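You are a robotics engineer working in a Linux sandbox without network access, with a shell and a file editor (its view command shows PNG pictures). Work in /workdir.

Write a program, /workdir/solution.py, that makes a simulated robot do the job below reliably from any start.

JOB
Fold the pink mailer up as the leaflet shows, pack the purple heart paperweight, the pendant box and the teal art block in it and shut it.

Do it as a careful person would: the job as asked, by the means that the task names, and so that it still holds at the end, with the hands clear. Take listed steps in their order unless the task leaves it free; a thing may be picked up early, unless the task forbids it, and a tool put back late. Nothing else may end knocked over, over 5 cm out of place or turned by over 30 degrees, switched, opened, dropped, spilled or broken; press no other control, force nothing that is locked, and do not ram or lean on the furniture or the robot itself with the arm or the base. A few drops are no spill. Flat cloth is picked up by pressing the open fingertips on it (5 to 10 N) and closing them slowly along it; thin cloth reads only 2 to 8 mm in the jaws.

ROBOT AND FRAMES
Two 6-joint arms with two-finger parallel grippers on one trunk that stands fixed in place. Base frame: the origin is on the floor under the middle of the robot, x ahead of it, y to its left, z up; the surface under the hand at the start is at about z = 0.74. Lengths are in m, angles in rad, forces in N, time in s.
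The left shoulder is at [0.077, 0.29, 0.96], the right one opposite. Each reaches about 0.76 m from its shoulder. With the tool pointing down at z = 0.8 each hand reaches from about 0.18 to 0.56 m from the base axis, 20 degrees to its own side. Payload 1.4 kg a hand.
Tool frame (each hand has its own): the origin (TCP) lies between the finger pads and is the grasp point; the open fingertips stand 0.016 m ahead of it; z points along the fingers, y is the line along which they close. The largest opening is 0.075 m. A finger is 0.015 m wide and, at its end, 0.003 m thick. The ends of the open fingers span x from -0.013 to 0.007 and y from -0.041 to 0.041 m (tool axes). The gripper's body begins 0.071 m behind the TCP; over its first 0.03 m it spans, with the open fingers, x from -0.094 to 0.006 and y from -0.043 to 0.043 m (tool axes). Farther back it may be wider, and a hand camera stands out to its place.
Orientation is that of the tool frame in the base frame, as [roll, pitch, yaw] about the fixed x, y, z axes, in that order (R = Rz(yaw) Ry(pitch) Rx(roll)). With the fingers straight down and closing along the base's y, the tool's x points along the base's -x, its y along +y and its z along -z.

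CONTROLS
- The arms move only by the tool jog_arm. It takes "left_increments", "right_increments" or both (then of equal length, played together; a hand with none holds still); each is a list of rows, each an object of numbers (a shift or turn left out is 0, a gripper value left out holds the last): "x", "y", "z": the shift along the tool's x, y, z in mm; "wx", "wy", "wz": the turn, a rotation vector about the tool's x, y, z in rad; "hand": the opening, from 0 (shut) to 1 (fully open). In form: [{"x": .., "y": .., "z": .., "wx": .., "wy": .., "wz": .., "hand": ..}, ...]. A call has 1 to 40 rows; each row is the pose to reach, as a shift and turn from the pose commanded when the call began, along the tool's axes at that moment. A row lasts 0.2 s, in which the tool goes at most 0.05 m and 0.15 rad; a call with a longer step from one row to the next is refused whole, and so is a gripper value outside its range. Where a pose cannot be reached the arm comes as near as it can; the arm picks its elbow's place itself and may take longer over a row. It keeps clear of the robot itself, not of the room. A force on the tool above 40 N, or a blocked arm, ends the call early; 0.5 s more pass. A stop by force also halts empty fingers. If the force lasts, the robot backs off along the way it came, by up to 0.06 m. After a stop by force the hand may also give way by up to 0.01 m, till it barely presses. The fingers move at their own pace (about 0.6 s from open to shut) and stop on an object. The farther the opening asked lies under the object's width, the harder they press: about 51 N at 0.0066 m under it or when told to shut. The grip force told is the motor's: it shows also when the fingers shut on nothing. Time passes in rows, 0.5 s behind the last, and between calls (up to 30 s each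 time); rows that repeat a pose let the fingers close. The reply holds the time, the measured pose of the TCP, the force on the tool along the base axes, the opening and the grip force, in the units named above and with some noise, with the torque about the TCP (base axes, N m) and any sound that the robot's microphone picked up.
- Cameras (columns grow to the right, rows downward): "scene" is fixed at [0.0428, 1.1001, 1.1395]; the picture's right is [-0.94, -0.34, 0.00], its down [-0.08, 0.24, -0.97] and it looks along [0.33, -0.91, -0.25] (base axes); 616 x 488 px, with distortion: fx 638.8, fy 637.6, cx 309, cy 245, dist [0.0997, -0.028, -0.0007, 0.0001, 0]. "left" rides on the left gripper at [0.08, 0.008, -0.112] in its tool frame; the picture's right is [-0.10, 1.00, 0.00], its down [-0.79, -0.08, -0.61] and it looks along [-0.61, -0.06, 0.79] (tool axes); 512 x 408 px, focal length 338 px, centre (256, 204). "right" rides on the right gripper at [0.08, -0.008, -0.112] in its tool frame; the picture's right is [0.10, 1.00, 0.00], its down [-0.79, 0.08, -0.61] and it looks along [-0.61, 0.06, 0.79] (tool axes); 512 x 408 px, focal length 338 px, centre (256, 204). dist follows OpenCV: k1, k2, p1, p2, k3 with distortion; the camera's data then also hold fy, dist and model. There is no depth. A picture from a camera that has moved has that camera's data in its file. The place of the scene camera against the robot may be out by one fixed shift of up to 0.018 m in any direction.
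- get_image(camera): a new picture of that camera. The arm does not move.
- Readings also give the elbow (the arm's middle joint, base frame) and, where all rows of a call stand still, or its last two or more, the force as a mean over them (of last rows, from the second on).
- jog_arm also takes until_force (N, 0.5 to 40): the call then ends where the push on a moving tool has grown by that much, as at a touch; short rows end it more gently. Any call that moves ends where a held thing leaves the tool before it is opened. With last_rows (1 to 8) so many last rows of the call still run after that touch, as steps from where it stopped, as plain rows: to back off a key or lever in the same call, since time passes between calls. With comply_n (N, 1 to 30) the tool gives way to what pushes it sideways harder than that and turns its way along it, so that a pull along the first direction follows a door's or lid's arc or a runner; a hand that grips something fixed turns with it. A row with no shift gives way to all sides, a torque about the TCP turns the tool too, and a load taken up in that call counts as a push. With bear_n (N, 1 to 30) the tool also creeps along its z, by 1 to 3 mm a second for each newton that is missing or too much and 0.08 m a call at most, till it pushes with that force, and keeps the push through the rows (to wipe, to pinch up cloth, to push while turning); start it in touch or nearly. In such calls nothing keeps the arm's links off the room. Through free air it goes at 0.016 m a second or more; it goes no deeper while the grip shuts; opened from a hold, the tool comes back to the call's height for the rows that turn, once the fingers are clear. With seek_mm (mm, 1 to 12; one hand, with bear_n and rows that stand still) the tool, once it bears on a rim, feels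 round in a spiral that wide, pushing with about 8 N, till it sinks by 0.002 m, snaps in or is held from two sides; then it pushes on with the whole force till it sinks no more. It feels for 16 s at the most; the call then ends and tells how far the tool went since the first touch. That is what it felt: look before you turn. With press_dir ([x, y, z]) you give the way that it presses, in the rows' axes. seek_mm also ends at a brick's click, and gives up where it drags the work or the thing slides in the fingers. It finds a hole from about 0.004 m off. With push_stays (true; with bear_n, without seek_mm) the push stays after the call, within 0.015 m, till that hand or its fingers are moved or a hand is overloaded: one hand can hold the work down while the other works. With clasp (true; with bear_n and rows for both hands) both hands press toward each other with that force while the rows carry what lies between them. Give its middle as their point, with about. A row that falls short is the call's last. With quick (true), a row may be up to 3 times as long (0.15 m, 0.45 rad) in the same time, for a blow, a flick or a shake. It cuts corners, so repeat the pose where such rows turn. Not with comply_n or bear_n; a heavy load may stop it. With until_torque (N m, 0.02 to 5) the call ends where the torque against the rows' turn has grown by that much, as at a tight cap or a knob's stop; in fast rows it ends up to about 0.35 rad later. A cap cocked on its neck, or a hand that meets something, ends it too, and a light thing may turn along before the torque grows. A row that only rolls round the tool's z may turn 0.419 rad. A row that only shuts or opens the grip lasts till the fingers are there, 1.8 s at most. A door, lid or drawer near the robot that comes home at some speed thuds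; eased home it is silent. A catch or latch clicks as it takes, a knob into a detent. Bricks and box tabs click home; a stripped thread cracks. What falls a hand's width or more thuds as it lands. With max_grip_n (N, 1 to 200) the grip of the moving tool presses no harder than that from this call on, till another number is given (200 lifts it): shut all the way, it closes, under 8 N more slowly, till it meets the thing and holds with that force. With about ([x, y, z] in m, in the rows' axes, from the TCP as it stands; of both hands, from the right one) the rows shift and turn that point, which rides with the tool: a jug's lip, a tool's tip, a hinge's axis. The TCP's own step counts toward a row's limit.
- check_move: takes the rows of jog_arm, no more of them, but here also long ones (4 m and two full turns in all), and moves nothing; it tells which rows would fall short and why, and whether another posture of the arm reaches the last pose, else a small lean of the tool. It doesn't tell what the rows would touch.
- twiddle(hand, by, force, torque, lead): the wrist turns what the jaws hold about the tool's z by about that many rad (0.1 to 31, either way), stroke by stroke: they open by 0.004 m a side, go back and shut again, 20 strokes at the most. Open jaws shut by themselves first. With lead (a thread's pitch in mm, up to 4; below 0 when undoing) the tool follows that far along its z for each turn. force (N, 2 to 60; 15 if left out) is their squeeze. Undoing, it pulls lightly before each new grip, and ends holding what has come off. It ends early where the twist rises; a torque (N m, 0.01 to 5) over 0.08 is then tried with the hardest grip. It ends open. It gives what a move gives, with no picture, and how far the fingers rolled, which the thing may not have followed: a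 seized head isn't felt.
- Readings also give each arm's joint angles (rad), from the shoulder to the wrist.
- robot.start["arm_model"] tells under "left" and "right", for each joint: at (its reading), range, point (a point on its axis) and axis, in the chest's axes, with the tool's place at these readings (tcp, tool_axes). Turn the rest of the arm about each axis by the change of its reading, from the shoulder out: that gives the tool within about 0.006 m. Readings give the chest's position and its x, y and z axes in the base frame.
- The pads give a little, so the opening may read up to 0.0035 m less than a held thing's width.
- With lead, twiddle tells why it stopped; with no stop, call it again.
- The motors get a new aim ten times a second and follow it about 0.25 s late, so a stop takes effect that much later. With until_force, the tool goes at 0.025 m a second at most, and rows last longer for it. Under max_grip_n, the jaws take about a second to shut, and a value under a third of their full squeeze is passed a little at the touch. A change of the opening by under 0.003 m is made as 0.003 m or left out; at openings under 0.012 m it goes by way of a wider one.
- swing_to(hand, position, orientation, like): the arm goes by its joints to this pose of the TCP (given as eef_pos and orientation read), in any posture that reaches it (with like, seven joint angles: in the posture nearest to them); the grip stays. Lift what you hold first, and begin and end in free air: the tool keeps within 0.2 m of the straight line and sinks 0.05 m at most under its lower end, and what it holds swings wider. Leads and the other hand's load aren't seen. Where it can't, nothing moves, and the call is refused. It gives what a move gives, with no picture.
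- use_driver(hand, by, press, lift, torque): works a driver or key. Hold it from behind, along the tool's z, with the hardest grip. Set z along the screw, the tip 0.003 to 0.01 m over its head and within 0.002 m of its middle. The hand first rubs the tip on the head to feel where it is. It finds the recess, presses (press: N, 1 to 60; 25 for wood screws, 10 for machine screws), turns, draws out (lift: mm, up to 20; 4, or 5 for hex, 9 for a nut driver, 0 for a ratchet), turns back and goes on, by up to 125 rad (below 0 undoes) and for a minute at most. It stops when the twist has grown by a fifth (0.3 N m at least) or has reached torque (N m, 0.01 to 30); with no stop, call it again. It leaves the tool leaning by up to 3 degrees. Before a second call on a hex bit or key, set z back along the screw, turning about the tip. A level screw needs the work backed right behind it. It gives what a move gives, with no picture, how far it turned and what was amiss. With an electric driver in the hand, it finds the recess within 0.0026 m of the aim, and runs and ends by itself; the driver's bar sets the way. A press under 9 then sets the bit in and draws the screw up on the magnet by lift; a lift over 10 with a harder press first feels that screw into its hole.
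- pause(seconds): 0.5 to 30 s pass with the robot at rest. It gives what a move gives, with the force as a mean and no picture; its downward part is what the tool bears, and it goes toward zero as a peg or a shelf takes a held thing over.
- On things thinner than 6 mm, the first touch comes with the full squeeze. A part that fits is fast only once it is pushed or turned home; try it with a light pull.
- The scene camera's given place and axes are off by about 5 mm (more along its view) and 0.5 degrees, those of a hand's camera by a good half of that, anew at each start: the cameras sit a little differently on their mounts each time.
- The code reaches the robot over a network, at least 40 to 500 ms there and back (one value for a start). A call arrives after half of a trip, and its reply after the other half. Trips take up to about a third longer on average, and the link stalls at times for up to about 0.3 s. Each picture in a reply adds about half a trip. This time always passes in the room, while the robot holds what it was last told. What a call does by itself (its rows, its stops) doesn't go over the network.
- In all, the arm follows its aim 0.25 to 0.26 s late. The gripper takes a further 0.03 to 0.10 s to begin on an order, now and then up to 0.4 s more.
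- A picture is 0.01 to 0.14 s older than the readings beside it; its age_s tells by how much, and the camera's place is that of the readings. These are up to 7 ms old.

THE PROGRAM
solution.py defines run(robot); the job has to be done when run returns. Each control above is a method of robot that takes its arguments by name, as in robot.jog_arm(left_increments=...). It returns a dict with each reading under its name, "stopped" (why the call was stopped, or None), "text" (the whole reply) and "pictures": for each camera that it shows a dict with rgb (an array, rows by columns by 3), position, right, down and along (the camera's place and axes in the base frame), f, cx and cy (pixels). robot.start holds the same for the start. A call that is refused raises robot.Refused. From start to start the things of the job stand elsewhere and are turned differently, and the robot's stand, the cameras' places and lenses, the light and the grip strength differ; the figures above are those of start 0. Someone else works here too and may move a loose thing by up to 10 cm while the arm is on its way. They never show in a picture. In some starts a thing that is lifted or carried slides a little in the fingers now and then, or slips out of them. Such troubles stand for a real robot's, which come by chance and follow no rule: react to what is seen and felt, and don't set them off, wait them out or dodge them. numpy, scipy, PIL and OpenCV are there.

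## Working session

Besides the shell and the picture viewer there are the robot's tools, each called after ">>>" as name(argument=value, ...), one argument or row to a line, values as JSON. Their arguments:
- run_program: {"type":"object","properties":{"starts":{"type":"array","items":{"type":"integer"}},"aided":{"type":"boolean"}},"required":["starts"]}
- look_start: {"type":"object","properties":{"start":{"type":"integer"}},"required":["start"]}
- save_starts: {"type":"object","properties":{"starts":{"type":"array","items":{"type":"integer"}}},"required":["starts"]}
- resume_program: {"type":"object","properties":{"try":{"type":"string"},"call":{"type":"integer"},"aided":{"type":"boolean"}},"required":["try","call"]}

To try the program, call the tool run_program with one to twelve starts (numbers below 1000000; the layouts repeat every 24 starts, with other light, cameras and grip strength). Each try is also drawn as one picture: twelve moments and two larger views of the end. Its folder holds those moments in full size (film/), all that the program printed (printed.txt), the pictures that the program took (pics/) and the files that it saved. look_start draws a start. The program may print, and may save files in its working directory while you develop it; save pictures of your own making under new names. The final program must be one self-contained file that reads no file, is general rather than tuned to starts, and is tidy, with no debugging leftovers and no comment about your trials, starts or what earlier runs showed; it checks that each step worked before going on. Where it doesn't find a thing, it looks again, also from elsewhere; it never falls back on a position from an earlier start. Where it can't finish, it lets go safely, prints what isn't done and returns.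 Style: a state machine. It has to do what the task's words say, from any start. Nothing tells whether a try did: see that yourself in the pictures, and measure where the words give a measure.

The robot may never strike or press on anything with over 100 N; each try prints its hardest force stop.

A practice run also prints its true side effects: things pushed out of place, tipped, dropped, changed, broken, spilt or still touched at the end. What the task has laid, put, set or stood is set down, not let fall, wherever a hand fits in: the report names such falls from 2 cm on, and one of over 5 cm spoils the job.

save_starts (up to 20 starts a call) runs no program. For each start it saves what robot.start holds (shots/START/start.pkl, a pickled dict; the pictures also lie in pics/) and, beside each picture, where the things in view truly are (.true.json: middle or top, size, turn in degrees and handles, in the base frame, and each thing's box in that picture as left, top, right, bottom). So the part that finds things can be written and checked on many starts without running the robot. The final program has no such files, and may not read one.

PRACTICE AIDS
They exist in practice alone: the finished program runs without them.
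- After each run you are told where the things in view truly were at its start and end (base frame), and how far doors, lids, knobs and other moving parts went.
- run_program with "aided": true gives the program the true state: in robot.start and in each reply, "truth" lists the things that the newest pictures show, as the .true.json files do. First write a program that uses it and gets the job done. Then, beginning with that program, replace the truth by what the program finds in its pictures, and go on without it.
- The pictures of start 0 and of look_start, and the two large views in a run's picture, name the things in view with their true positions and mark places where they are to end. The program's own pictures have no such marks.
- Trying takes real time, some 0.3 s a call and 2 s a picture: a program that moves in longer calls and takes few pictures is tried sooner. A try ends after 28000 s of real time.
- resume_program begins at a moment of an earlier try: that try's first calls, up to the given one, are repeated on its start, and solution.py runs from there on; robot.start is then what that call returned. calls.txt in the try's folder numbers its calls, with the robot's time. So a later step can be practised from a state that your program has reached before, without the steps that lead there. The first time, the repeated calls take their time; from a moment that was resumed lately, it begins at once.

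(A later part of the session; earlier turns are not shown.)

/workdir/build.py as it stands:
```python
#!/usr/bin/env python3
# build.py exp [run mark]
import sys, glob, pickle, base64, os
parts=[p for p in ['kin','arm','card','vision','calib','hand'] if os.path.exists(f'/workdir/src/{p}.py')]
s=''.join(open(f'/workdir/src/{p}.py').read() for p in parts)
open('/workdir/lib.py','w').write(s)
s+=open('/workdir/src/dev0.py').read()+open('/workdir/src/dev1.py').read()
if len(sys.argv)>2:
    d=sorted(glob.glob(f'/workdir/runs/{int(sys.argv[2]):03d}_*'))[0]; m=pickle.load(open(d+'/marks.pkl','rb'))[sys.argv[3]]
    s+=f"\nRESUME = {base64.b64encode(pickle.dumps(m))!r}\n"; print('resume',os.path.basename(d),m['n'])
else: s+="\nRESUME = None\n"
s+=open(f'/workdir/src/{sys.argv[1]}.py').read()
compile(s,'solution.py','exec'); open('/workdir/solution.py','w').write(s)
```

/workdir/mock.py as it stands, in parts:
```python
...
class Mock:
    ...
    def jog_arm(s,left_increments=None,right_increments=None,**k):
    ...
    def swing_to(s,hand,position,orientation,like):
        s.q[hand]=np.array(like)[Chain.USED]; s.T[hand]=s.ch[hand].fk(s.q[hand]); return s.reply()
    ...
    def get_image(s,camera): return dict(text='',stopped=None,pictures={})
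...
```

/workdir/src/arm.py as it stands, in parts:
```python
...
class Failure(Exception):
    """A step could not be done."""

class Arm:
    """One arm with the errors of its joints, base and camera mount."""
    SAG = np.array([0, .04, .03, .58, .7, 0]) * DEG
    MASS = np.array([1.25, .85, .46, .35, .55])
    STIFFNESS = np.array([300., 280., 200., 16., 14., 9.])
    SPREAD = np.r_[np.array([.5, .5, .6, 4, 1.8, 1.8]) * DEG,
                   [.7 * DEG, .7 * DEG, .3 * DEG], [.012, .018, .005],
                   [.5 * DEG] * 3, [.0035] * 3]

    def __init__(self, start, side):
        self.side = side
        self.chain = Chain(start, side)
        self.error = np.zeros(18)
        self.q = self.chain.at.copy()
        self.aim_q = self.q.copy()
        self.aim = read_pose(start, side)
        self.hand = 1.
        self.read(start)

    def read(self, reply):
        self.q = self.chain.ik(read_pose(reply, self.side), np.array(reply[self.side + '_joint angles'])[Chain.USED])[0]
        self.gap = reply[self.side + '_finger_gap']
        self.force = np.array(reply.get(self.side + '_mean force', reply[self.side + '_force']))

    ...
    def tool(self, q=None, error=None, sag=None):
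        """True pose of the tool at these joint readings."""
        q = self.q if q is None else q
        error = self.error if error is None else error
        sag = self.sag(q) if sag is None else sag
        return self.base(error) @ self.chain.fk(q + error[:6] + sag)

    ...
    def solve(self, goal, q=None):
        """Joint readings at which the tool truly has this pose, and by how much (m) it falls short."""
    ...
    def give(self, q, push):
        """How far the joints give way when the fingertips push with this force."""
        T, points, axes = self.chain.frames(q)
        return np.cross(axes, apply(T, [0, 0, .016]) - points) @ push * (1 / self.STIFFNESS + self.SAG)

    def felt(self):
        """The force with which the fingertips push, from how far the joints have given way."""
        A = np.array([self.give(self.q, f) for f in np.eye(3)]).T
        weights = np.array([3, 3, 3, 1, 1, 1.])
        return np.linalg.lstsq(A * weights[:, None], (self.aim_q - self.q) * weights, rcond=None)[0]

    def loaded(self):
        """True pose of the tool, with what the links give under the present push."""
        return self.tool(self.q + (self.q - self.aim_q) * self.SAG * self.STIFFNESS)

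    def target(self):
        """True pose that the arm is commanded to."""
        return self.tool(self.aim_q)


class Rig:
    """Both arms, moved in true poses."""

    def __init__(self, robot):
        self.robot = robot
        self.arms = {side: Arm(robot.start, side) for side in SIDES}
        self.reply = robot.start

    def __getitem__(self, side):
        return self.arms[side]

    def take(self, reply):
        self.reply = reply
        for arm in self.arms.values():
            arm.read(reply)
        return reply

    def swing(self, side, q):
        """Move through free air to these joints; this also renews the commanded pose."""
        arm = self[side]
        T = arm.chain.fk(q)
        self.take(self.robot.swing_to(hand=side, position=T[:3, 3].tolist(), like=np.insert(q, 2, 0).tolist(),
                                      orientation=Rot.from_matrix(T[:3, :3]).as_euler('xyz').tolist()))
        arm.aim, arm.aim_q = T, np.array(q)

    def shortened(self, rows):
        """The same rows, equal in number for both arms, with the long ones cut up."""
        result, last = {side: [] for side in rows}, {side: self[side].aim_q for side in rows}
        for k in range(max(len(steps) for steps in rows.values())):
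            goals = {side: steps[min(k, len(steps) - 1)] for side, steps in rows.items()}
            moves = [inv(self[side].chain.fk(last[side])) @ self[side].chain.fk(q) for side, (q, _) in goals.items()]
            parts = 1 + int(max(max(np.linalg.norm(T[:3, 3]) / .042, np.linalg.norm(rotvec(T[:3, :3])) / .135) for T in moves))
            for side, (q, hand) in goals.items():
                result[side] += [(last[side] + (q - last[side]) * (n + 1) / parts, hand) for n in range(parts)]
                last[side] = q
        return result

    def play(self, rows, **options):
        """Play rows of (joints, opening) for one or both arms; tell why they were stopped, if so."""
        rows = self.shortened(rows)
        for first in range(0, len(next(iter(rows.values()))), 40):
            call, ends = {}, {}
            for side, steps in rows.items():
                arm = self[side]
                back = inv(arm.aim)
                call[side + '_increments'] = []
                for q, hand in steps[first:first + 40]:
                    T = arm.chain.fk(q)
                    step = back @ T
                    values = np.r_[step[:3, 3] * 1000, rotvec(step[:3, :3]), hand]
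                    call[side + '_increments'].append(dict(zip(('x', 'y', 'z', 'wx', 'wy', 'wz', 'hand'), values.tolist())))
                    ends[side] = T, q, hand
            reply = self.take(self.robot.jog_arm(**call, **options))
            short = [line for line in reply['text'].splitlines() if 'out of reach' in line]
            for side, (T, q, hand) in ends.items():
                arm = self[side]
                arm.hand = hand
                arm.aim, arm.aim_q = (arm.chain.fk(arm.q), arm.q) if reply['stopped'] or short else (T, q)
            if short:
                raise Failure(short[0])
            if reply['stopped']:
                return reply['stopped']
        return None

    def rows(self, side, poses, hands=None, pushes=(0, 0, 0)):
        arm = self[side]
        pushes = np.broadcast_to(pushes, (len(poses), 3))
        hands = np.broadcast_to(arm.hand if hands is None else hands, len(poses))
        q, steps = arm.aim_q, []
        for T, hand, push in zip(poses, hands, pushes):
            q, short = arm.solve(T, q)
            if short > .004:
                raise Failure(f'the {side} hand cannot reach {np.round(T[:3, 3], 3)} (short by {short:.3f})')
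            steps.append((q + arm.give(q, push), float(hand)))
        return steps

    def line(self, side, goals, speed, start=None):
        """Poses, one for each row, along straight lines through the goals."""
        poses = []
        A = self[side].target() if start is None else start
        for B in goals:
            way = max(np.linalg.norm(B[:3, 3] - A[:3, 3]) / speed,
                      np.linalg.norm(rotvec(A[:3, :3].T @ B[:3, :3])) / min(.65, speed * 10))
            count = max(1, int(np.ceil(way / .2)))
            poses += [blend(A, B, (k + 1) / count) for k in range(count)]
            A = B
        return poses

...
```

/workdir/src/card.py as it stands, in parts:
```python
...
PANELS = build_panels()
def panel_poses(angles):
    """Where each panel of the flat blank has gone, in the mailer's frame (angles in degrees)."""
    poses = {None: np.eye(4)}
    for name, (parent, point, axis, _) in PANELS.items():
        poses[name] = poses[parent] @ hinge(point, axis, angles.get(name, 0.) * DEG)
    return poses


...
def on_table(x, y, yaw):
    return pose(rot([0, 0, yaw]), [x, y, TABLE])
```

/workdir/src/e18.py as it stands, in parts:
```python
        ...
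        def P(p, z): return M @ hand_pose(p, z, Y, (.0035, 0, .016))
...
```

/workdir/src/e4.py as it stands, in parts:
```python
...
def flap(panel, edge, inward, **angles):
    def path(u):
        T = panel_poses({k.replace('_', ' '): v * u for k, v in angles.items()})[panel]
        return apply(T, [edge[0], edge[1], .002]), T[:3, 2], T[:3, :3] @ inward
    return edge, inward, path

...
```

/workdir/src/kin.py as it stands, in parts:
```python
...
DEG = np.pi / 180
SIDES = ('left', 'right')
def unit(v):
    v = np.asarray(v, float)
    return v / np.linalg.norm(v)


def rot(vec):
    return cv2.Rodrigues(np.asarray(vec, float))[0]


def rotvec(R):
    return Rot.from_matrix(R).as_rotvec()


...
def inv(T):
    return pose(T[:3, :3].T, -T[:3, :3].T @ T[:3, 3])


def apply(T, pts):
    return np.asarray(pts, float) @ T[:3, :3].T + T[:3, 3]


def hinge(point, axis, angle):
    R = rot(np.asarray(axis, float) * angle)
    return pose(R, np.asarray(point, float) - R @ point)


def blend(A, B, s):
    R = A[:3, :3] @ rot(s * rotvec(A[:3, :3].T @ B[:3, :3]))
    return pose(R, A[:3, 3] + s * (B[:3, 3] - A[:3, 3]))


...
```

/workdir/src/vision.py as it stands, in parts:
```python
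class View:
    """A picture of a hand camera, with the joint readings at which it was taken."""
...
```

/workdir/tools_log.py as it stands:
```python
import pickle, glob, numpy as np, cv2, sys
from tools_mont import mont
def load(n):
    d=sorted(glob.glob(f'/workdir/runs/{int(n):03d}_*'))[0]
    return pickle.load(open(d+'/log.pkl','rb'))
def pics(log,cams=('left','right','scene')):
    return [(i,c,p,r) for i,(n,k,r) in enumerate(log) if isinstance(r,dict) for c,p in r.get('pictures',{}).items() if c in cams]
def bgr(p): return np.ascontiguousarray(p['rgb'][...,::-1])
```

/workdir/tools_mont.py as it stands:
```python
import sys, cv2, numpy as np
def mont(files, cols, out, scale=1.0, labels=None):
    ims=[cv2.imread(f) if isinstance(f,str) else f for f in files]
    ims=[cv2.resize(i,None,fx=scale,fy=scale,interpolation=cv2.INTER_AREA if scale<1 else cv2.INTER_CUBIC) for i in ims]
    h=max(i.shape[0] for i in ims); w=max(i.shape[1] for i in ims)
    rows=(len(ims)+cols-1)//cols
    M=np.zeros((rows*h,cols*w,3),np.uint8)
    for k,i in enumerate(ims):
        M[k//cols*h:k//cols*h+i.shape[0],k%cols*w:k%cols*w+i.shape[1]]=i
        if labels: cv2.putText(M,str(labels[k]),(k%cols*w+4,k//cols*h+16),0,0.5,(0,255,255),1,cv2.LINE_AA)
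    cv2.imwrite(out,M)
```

View /workdir/tmp/m1.png

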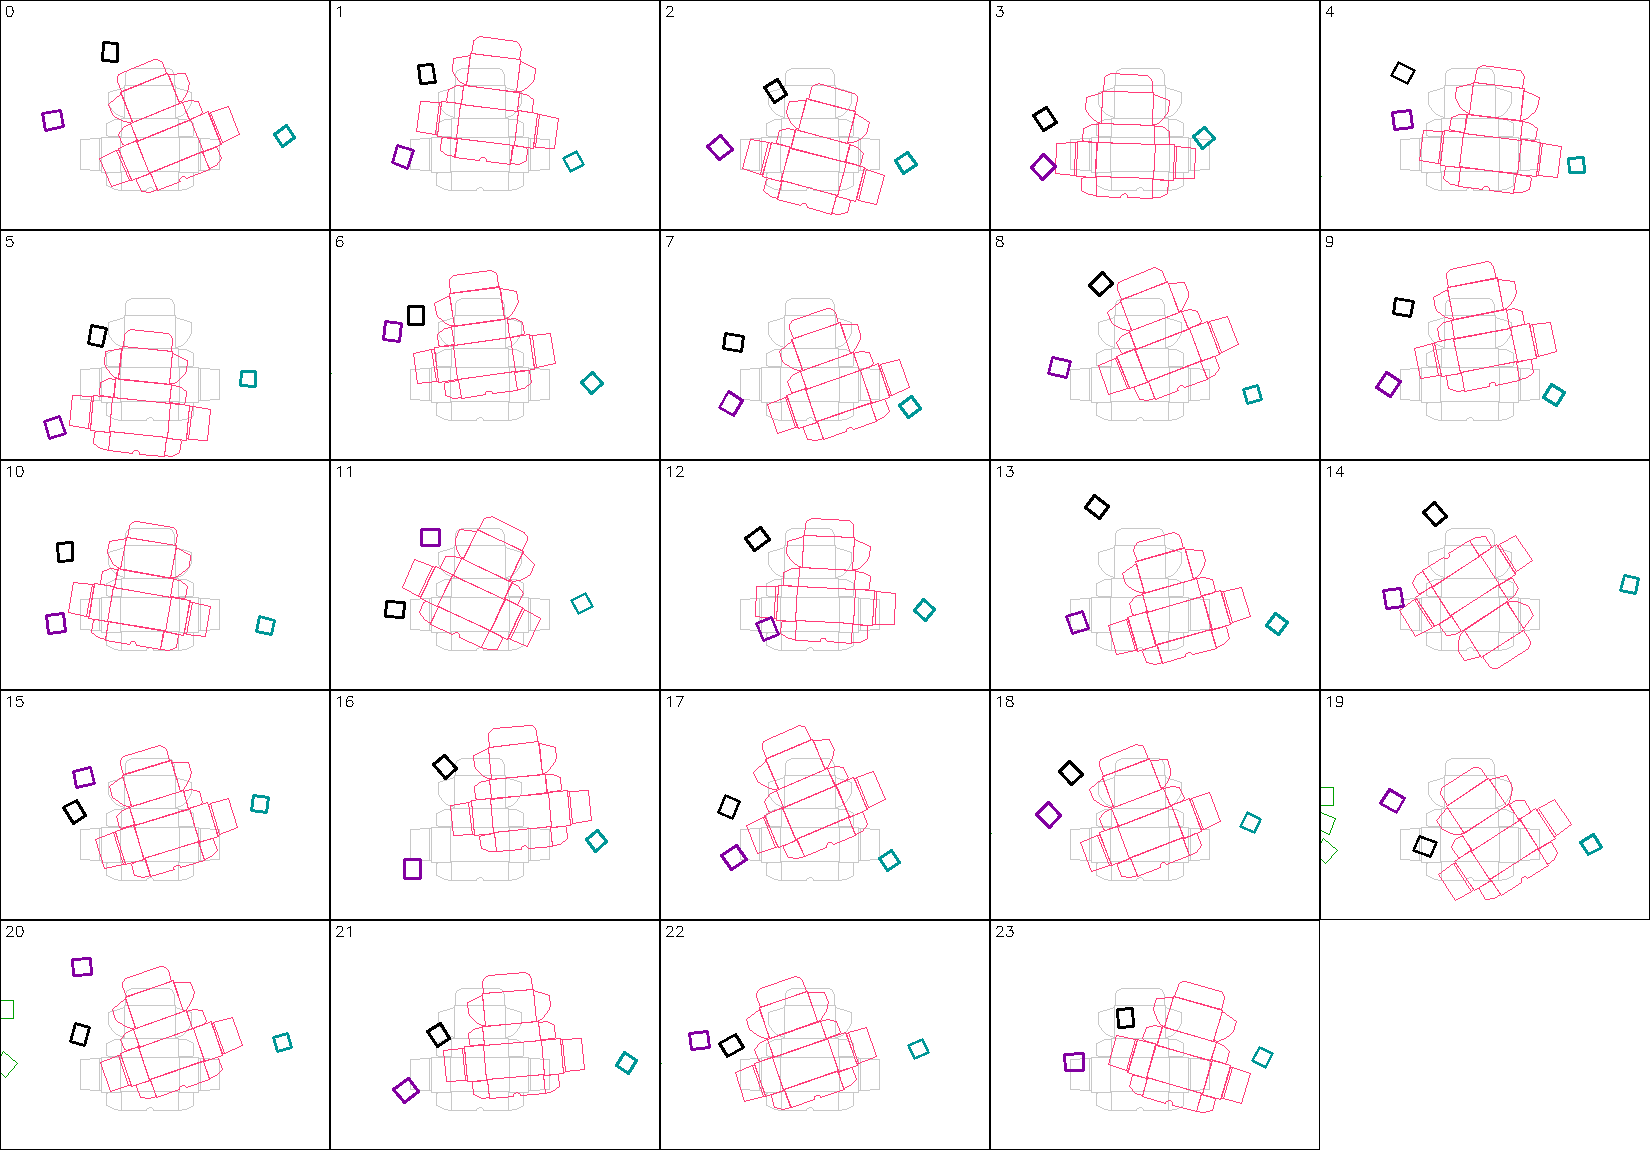

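```bash
cd /workdir && cat > tmp/t.py <<'E'
from tools_log import *
ims=[];lab=[]
for k in (12,14):
    for c in ('left','right'):
        ims.append(cv2.imread(f'/workdir/shots/{k}/pics/000_{c}.png')); lab.append(f'{k} {c}')
for run,ns in ((42,(379,391,403,409)),(44,(507,)),(33,None)):
    L=load(run); P=[p for p in pics(L,['left','right']) if p[0]>0 and (ns is None or p[3].get('n') in ns or p[3].get('n')+1 in ns)]
    for p in P[:4] if ns else P[-3:]: ims.append(bgr(p[2])); lab.append(f"{run} {p[3].get('n')} {L[p[0]][1].get('tag','')}")
mont(ims[:12],4,'tmp/m1.png',.9,lab)
E
./py tmp/t.py
```

```text
(no output)
```

View /workdir/tmp/m1.png

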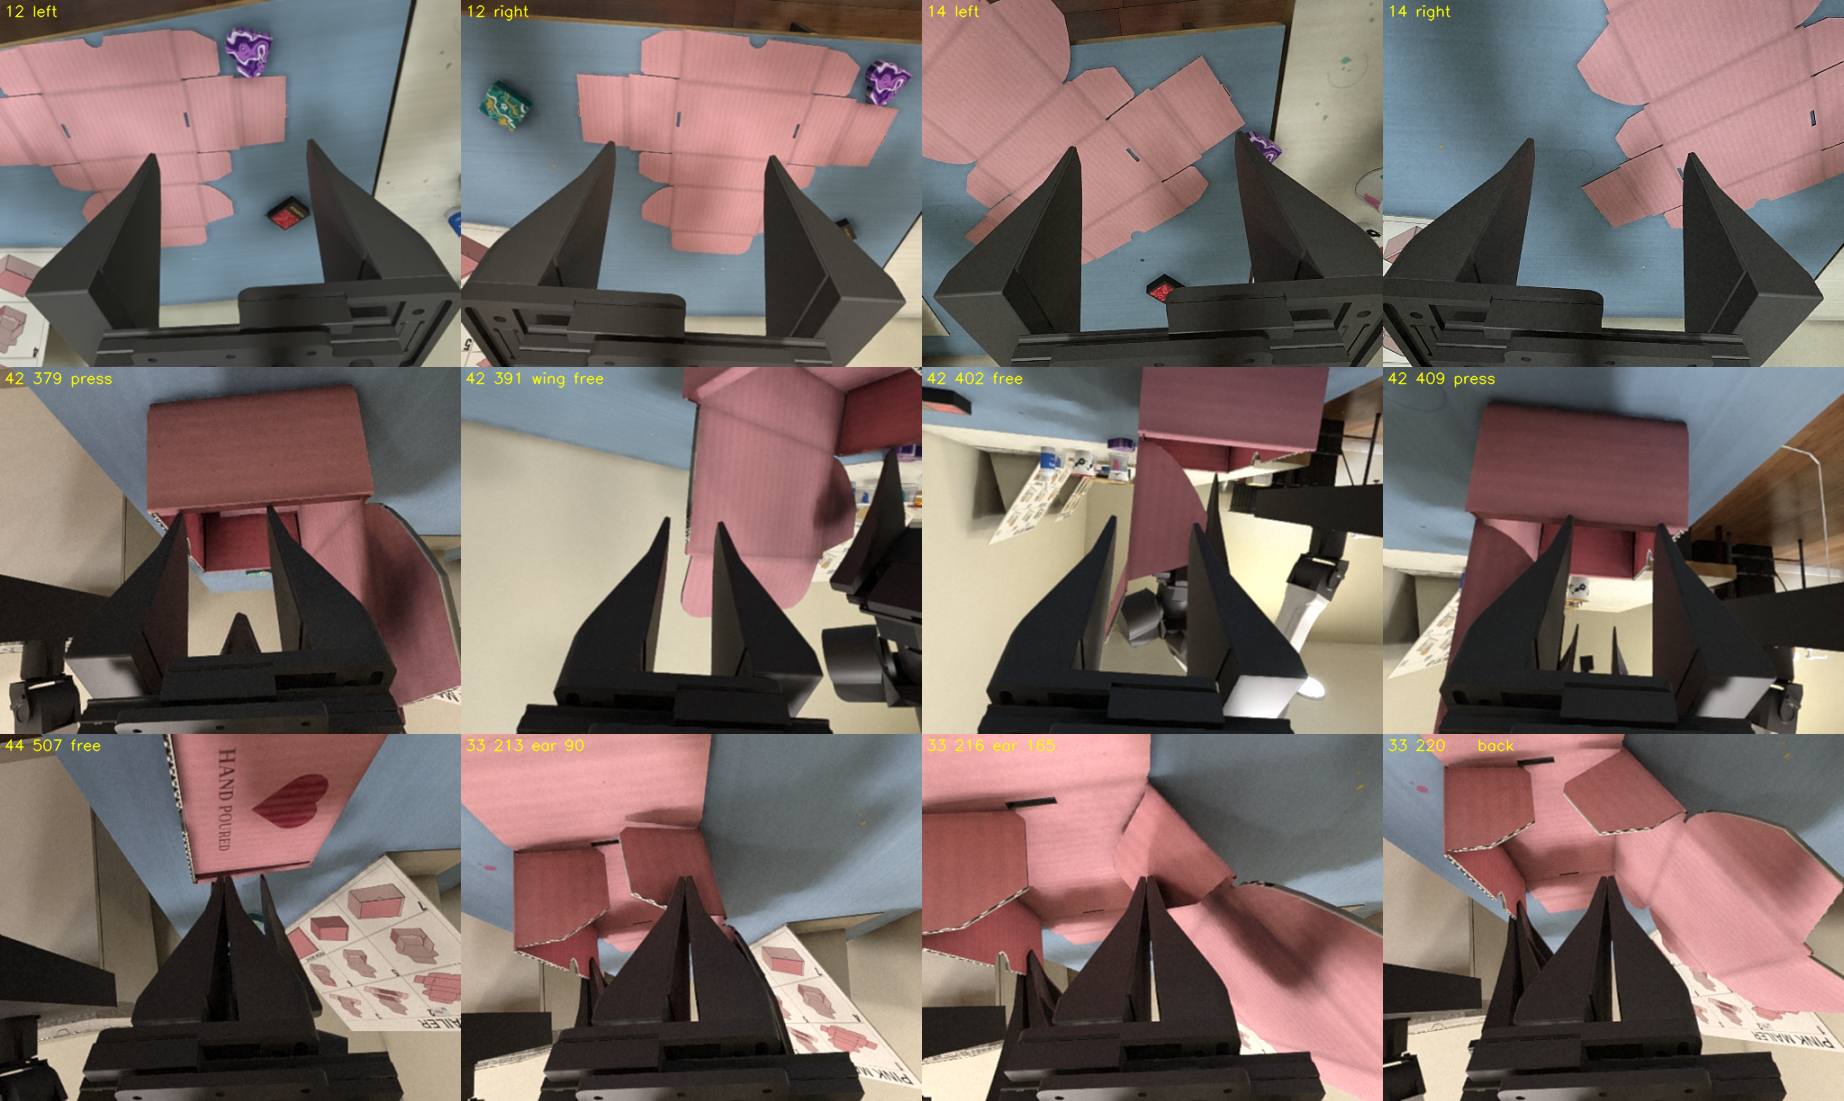

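```bash
cd /workdir && mkdir -p old && cp -r src old/src_exp && cp build.py old/ && mkdir -p s && cp src/kin.py src/card.py s/ && python3 - <<'E'
s=open('/workdir/src/arm.py').read()
head=s[:s.index('class Rig:')]
head=head.replace("""        self.hand = 1.
        self.read(start)
""","""        self.hand = 1.
        self.read(start)
        self.goal = self.tool()
""")
head=head[:head.index('    def felt(self):')]+head[head.index('    def loaded(self):'):head.index('    def target(self):')].rstrip()+'\n\n\n'
rig='''class Rig:
    """Both arms, moved in true poses."""

    def __init__(self, robot):
        self.robot = robot
        self.arms = {side: Arm(robot.start, side) for side in SIDES}
        self.clicks = 0

    def __getitem__(self, side):
        return self.arms[side]

    def take(self, reply):
        """Note what a reply tells. A call that ends early resets both commanded poses."""
        trouble = reply['stopped'] or next((line for line in reply['text'].splitlines() if 'out of reach' in line), None)
        self.clicks += any('heard' in line and 'click' in line for line in reply['text'].splitlines())
        for arm in self.arms.values():
            arm.read(reply)
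            if trouble:
                arm.aim, arm.aim_q, arm.goal = arm.chain.fk(arm.q), arm.q, arm.tool()
        return trouble

    def pause(self, seconds):
        self.take(self.robot.pause(seconds=seconds))

    def swing(self, side, q):
        """Move through free air to these joints; this also renews the commanded pose."""
        arm = self[side]
        T = arm.chain.fk(q)
        try:
            reply = self.robot.swing_to(hand=side, position=T[:3, 3].tolist(), like=np.insert(q, 2, 0).tolist(),
                                        orientation=Rot.from_matrix(T[:3, :3]).as_euler('xyz').tolist())
        except self.robot.Refused as refusal:
            raise Failure(str(refusal))
        arm.aim, arm.aim_q, arm.goal = T, np.array(q), arm.tool(q)
        trouble = self.take(reply)
        if trouble:
            raise Failure(trouble)

    def shortened(self, rows):
        """The same rows, equal in number for both arms, with the long ones cut up."""
        result, last = {side: [] for side in rows}, {side: self[side].aim_q for side in rows}
        for k in range(max(len(steps) for steps in rows.values())):
            goals = {side: steps[min(k, len(steps) - 1)] for side, steps in rows.items()}
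            parts = 1
            for side, (q, _, _) in goals.items():
                fk = self[side].chain.fk
                step = inv(fk(last[side])) @ fk(last[side] + (q - last[side]) / 10)
                parts = max(parts, 1 + int(10 * max(np.linalg.norm(step[:3, 3]) / .04, np.linalg.norm(rotvec(step[:3, :3])) / .125)))
            for side, (q, hand, goal) in goals.items():
                result[side] += [(last[side] + (q - last[side]) * (n + 1) / parts, hand, goal) for n in range(parts)]
                last[side] = q
        return result

    def play(self, rows, **options):
        """Play rows of (joints, opening, true pose) for one or both arms."""
        rows = self.shortened(rows)
        for first in range(0, len(next(iter(rows.values()))), 40):
            call = {}
            for side, steps in rows.items():
                back = inv(self[side].aim)
                call[side + '_increments'] = []
                for q, hand, _ in steps[first:first + 40]:
                    step = back @ self[side].chain.fk(q)
                    values = np.r_[step[:3, 3] * 1000, rotvec(step[:3, :3]), hand]
                    call[side + '_increments'].append(dict(zip(('x', 'y', 'z', 'wx', 'wy', 'wz', 'hand'), values.tolist())))
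            try:
                reply = self.robot.jog_arm(**call, **options)
            except self.robot.Refused as refusal:
                raise Failure(str(refusal))
            for side, steps in rows.items():
                arm = self[side]
                arm.aim_q, arm.hand, arm.goal = steps[first:first + 40][-1]
                arm.aim = arm.chain.fk(arm.aim_q)
            trouble = self.take(reply)
            if trouble:
                raise Slipped(trouble) if 'left the tool' in trouble else Failure(trouble)

    def look(self, side):
        return View(self.robot.get_image(camera=side)['pictures'][side], self[side])
'''
head=head.replace('''class Arm:
''','''class Slipped(Failure):
    """What the fingers held has left them."""


class Arm:
''')
open('/workdir/s/arm.py','w').write(head+rig)
E
cat >> s/card.py <<'E'


class Mailer:
    """What is known of the mailer: its place (x, y, yaw) and the angles of its creases (degrees)."""

    def __init__(self, place, angles=None):
        self.place = np.array(place, float)
        self.angles = dict.fromkeys(PANELS, 0.) | (angles or {})

    @property
    def frame(self):
        return on_table(*self.place)

    def panel(self, name, angles=None):
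        """Pose of a panel in the mailer's frame, with some creases at other angles."""
        return panel_poses(self.angles | (angles or {}))[name]
E
cat > s/hand.py <<'E'


UP = np.array([0, 0, 1.])
X, Y = np.eye(3)[:2]
TIP = np.array([.003, 0, .016])
FULL_GAP = .075


def mm(*values):
    return np.array(values, float) / 1000


def shift(vector):
    return pose(p=vector)


def hand_pose(point, pointing, closing, on=TIP):
    """Tool pose whose fingers point and close as given, with the tool's point `on` at `point`."""
    z = unit(pointing)
    y = unit(np.asarray(closing, float) - z * (z @ closing))
    R = np.array([np.cross(y, z), y, z]).T
    return pose(R, np.asarray(point) - R @ on)


def drawn_back(T, distance):
    return T @ shift([0, 0, -distance])


def lean(towards, degrees):
    """The direction that leans from straight down towards a level direction."""
    return np.cos(degrees * DEG) * -UP + np.sin(degrees * DEG) * unit([*towards[:2], 0])


def sweep(first, last, step):
    return np.linspace(first, last, int(abs(last - first) / step) + 2)


class Hand:
    """One hand, moved about in the frame of a thing. Its sign is that of the mailer's x on its side."""

    def __init__(self, rig, side, thing):
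        self.rig, self.side, self.arm, self.thing = rig, side, rig[side], thing
        self.sign, self.tag = (1, 'R') if side == 'right' else (-1, 'L')

    @property
    def goal(self):
        """The pose to which the hand was last sent."""
        return inv(self.thing.frame) @ self.arm.goal

    def where(self, on=TIP):
        return apply(inv(self.thing.frame) @ self.arm.loaded(), on)

    def rows(self, poses, gaps=None, pushes=(0, 0, 0)):
        """Rows through these poses; the joints are led on by as much as they give under the pushes."""
        frame, q, rows = self.thing.frame, self.arm.aim_q, []
        hands = np.broadcast_to(self.arm.hand if gaps is None else np.divide(gaps, FULL_GAP), len(poses))
        for T, hand, push in zip(poses, hands, np.broadcast_to(pushes, (len(poses), 3))):
            q, short = self.arm.solve(frame @ T, q)
            if short > .004:
                raise Failure(f'the {self.side} hand cannot reach {np.round((frame @ T)[:3, 3], 3)}')
            rows.append((q + self.arm.give(q, frame[:3, :3] @ push), float(hand), frame @ T))
        return rows

    def follow(self, poses, gaps=None, pushes=(0, 0, 0), **options):
        self.rig.play({self.side: self.rows(poses, gaps, pushes)}, **options)

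    def line(self, *goals, speed=.16):
        """Poses, one for each row, along straight lines through the goals."""
        poses = [self.goal]
        for B in goals:
            A = poses[-1]
            seconds = max(np.linalg.norm(B[:3, 3] - A[:3, 3]) / speed, np.linalg.norm(rotvec(A[:3, :3].T @ B[:3, :3])) / .6)
            count = max(1, int(np.ceil(seconds / .2)))
            poses += [blend(A, B, (k + 1) / count) for k in range(count)]
        return poses

    def go(self, *goals, gap=None, speed=.16):
        self.follow(self.line(*goals, speed=speed), gap)

    def grip(self, gap, force=200):
        self.rig.play({self.side: [(self.arm.aim_q, gap / FULL_GAP, self.arm.goal)] * 2}, max_grip_n=force)

    def press(self, T, push, gap=0.):
        """Set the fingertips down at T and bear on it with this push."""
        self.go(shift(.03 * UP) @ T, shift(.006 * UP) @ T, gap=gap)
        self.follow([shift(.003 * UP) @ T] + [T] * 4, pushes=np.outer([0, .3, .7, 1, 1], np.multiply(push, UP)) + np.outer([0, 0, 0, .5, 1], np.multiply(push, 1 - UP)))

    def pinch(self, T, gap=.035, force=45):
        """Take hold of card at T."""
        self.go(drawn_back(T, .06), gap=gap)
        self.go(T, speed=.09)
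        self.grip(0, force)
        if not .0012 < self.arm.gap < .013:
            raise Failure(f'the {self.side} hand did not get hold of the card')

    def let_go(self, gap=.03, back=.06):
        self.grip(gap)
        self.go(drawn_back(self.goal, back))
E
cat > s/fold.py <<'E'


def tip_on(name, mailer, x, y, off, angles):
    """The point that lies `off` outside a panel at (x, y) of the flat blank (mm), in the mailer's frame."""
    return apply(mailer.panel(name, angles), mm(x, y, -off))


class Flap:
    """A flap of the blank that is lifted from the table by the inner face of one finger at its edge."""
    GAP = .045

    def __init__(self, hand, crease, inward, length, closing, preload):
        self.hand, self.crease, self.inward, self.length, self.preload = hand, crease, inward, length, preload
        self.closing = closing
        self.on = np.array([.0035, -np.sign(closing @ inward) * self.GAP / 2, .016])

    def along(self, angle):
        """From the flap's edge to its crease."""
        return self.inward * np.cos(angle * DEG) - UP * np.sin(angle * DEG)

    def edge(self, angle):
        return self.crease - self.length * self.along(angle)

    def pose(self, point, aside=0.):
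        return hand_pose(point, .105 * self.inward - UP + (.1 + aside) * np.cross(self.inward, UP) * (self.inward @ Y), self.closing, self.on)

    def meet(self, angle, height):
        """Bring the finger to the edge and press it on along the flap; return the height of its tip."""
        edge = self.edge(angle) * (1 - UP) + height * UP
        outside = edge - (.005 + angle * .0003) * self.inward
        self.hand.go(self.pose(outside + (.035 + self.edge(angle)[2] - height) * UP), self.pose(outside + .006 * UP), gap=self.GAP)
        if height == 0:
            self.hand.follow([self.pose(outside + z * UP) for z in (.003, 0, 0)], pushes=np.outer([0, 0, -6], UP))
            edge[2] = self.hand.where(self.on)[2]
        force = self.preload * self.along(angle) * np.clip((65 - angle) / 35, 0, 1)
        self.hand.follow([self.pose(edge + (outside - edge) * (1 - UP) * k) for k in (1, .5, 0, 0, 0)],
                         pushes=np.outer([0, .3, .6, 1, 1], force) - 3 * UP * (height == 0))
        return edge[2]

    def pry(self, top=33):
        """Lift the flat flap a little way, so that it keeps a bend; tell whether the finger kept its edge."""
        height = self.meet(0, 0)
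        angles = np.linspace(0, top, 6)[1:]
        self.hand.follow([self.pose(self.edge(a) + height * UP) for a in angles],
                         pushes=[self.preload * self.along(a) + 1.5 * a / top * self.along(a - 90) for a in angles])
        ahead = (self.hand.where(self.on) - self.edge(top)) @ self.inward
        self.hand.go(self.pose(self.edge(top)), self.pose(self.edge(0) - .012 * self.inward + .025 * UP))
        return ahead < .011

    def fold(self, first, top, hold=10):
        """Fold the flap from where it stands to well past upright, and hold it there till the crease has set."""
        overlap = min(.012, self.edge(first)[2])
        self.meet(first, self.edge(first)[2] - overlap)

        def at(angle):
            over = np.clip((angle - 80) / 25, 0, 1)
            face = self.edge(angle) + .011 * self.along(angle) + .003 * self.along(angle + 90)
            point = (self.edge(angle) - (overlap - .002) * UP) * (1 - over) + face * over
            return self.pose(point, .3 * np.clip((angle - 50) / 60, 0, 1))

        angles = sweep(first, top, 6)[1:]
        self.hand.follow([at(a) for a in angles],
                         pushes=[.9 * self.preload * np.clip((65 - a) / 35, 0, 1) * self.along(a) + (2.5 + 2 * (a > 135)) * self.along(a - 90) for a in angles])
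        self.hand.rig.pause(hold)
        self.hand.go(*[at(a) for a in sweep(top, 80, 10)], shift(-.015 * self.inward + .03 * UP) @ at(80))


class Folder:
    """The moves that fold the mailer. One hand always holds it while the other works."""

    def __init__(self, rig, mailer):
        self.rig, self.mailer = rig, mailer
        self.left, self.right = (Hand(rig, side, mailer) for side in SIDES)

    def other(self, hand):
        return self.left if hand is self.right else self.right

    def hold_floor(self, y, against):
        self.right.press(hand_pose(mm(45, y, 3), lean(-X, 48), -Y), -22 * UP - against)

    def leave_floor(self):
        self.right.go(shift(mm(30, 0, 80)) @ self.right.goal)

    def lift_flap(self, flap, name, top):
        first = self.mailer.angles[name]
        if first < 7:
            if not any(flap.pry() for _ in range(3)):
                raise Failure(f'the {name} did not come up')
            first = 11
        flap.fold(first, top)

    def front_wall(self):
        self.hold_floor(27, 4 * Y)
        self.lift_flap(Flap(self.left, mm(-50, -51.5, 0), Y, .0585, Y, 9), 'front', 158)
        self.mailer.angles |= {'front': 90, 'front earL': -25, 'front earR': -25}
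        self.leave_floor()

    def handle(self):
        """Stand the left back ear up, as a handle for the back wall."""
        self.hold_floor(-3, 3 * X)
        self.lift_flap(Flap(self.left, mm(-85, 75, 0), X, .0463, -X, 7), 'back earL', 160)
        self.mailer.angles['back earL'] = 92
        self.leave_floor()

    def on_handle(self, back):
        point = tip_on('back earL', self.mailer, -113, 86.5, -1.5, {'back': back, 'back earL': 90})
        return hand_pose(point, lean(Y, np.interp(back, [0, 50, 90], [5, 12, 43])), -X)

    def back_wall(self):
        """Pull the back wall upright by its ear, and keep it so."""
        first = self.mailer.angles['back']
        self.left.pinch(self.on_handle(first), force=25)
        angles = sweep(first, 91, 6)
        pulls = [3 * unit(self.on_handle(a + 1)[:3, 3] - self.on_handle(a)[:3, 3]) * np.clip((a - first) / 25, 0, 1) for a in angles]
        self.left.follow([self.on_handle(a) for a in angles], pushes=pulls)
        self.left.follow([self.on_handle(91)] * 2, pushes=-7 * UP, max_grip_n=45)
        self.mailer.angles['back'] = 90

    def let_back_wall_go(self):
        self.left.go(*[self.on_handle(a) for a in sweep(90, 58, 8)])
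        self.left.let_go()
        self.mailer.angles['back'] = 53

    def hold_front_wall(self, hand):
        def at(angle):
            return self.mailer.panel('front', {'front': angle}) @ hand_pose(
                mm(hand.sign * 45, -90, 1.5), [-hand.sign * np.sin(40 * DEG), np.cos(40 * DEG), 0], -hand.sign * UP)

        hand.pinch(at(self.mailer.angles['front']))
        hand.follow([at(90)] * 2, pushes=-7 * UP)
        self.mailer.angles['front'] = 90

    def ear(self, hand, wall, top=168):
        """Fold an ear in with the shut fingers, from outside."""
        name, h = f'{wall} ear{hand.tag}', hand.sign

        def at(angle, away=(0, 0, 0)):
            point = tip_on(name, self.mailer, h * 116, 86.5 if wall == 'back' else -86.5, 5.5, {name: angle})
            return hand_pose(point + mm(*away), lean([-h, .2, 0], 38), -h * Y)

        first = min(self.mailer.angles[name] - 25, 60)
        hand.go(at(first, (h * 40, 0, 50)), at(first, (h * 30, 0, 0)), gap=0)
        hand.follow(hand.line(at(first)) + [at(a) for a in sweep(first, top, 10)] + [at(top)])
        self.rig.pause(10)
        hand.go(at(120), at(95), at(95, (h * 25, 0, 50)))
        self.mailer.angles[name] = 92

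    def astride(self, hand, z, x=85.):
        return hand_pose(mm(hand.sign * x, -12, z), lean(Y, 27), -X)

    def on_roll(self, hand, outer, curl, tilt, gap, off):
        """The finger that leads the side flap, `off` outside it near its edge."""
        h, tag = hand.sign, hand.tag
        point = tip_on('inner' + tag, self.mailer, h * 196.5, -12, off, {'outer' + tag: outer, 'top' + tag: curl / 2, 'inner' + tag: curl / 2})
        turn = rot(Y * h * tilt * DEG)
        return hand_pose(point, turn @ lean(Y, 27), turn @ -X, TIP + [0, h * gap / 2, 0])

    def roll(self, hand):
        """Roll a side wall over the ears. The other hand, which holds the mailer, tips it so that a finger gets under the flap."""
        holder, h = self.other(hand), hand.sign
        held = holder.goal
        tipped = hinge(mm(-h * 88, 0, 0), Y, -h * 7 * DEG) @ held
        under = self.on_roll(hand, 15, 0, 45, 0, 14)
        hand.go(shift(mm(h * 40, 0, 60)) @ under, shift(mm(h * 40, 0, 0)) @ under, gap=0)
        holder.go(tipped, speed=.05)
        hand.go(under, speed=.08)
        holder.follow([blend(tipped, held, .5), held, held], pushes=np.outer([0, -3, -8], UP))
        hand.follow([self.on_roll(hand, a, 0, 45, 0, 2 + 14 * np.tan(max(0, 55 - a) * DEG)) for a in np.linspace(15, 90, 12)])
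        curls = np.r_[10:171:10, 175, 175]
        gaps = np.interp(curls, [0, 20, 80, 110, 140, 160, 175], [0, 0, .07, .065, .045, .03, .018])
        hand.follow([self.on_roll(hand, 90, c, np.interp(c, [0, 100, 130], [45, 8, 0]), g, 1) for c, g in zip(curls, gaps)], gaps)
        self.mailer.angles |= {name + hand.tag: 90 for name in ('outer', 'top', 'inner')}

    def seat(self, hand):
        """Squeeze the roll till its tab is over the slot, and stroke the inner wall down with a light grip."""
        clicks = self.rig.clicks
        for slack in (.0009, .0004, .0013, 0.):
            with suppress(Slipped):
                hand.follow([self.astride(hand, 26, 82)] * 4, 0., max_grip_n=200)
                self.rig.pause(1.5)
                thickness = hand.arm.gap
                if not .006 < thickness < .012:
                    continue
                hand.grip(.015)
                hand.follow([self.astride(hand, 27, 84)] * 3, thickness + slack)
                hand.follow([self.astride(hand, z, 84) for z in (22, 17, 12, 9, 9)], pushes=-5 * UP)
            if self.rig.clicks > clicks:
                break
            hand.follow([self.astride(hand, 26, 82)] * 3, .018)
        hand.let_go(back=.07)

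    def press_home(self, hand):
        hand.press(hand_pose(mm(hand.sign * 83.5, -8, 61), lean([-hand.sign * .3, 1, 0], 22), -X), -14 * UP)
        hand.go(shift(mm(0, 0, 40)) @ hand.goal)
E
cat > s/rest.py <<'E'


def rest_pose(sign):
    """Where a hand waits and looks at the mailer, in the mailer's frame."""
    heading = unit([-sign, .8, 0])
    return hand_pose(mm(sign * 165, -70, 215), lean(heading, 10), np.cross(UP, heading))
E
sed -i '1i from contextlib import suppress\n' s/kin.py
cp src/vision.py src/calib.py s/
cat > tmp/t.py <<'E'
import sys; sys.path.insert(0,'/workdir')
print(open('/workdir/runs/020_start0/solution.py').read()[-2200:].split('RESUME')[-1][-1700:])
E
./py tmp/t.py
```

```text
:
            place, _ = survey(rig); mark(rig, 'cal', place=place)
            goal = np.array([.39, -.03, -62 * DEG])
            drag(rig, on_table(*place), on_table(*goal))
            rig.swing('right', rig['right'].solve(park_pose('right'), rig['right'].chain.at)[0])
            place = relook(rig, 'left', goal); print('dragged', place * [1e3, 1e3, 1 / DEG], truth(rig)); mark(rig, 'std', place=place)
        M = on_table(*place)
        rig.swing('left', rig['left'].solve(park_pose('left'), rig['left'].chain.at)[0])
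        h = Finger(rig, 'right', M, lean(-X, 35), -X); p = mm(65, 10, 3)
        h.swing(p + .05 * UP); h.go(p + .006 * UP); h.follow([p + .003 * UP, p, p, p], [[0, 0, -f] for f in (0, 7, 14, 22)]); tell(rig, M, 'hold', ['right'])
        mark(rig, 'hold', place=place)
        f = Finger(rig, 'left', M, lean(Y, 6), Y, .045, (.0035, -.0225, .016))
        f.swing(mm(-45, -114, 50))
        for k in range(3):
            if pry(f, mm(-45, -110), Y, .058, 9, 2, 33): break
        mark(rig, 'front', place=place)
        f.go(mm(-45, -114, 80))
        f = Finger(rig, 'left', M, lean(-Y, 3), -X, 0, (.005, 0, .016))
        f.swing(mm(-107, 200, 60))
        for k in range(3):
            if pry(f, mm(-107, 193.5), -Y, .084, 7, 1, 24): break
        mark(rig, 'back', place=place)
    finally:
        rig.robot.save()
```

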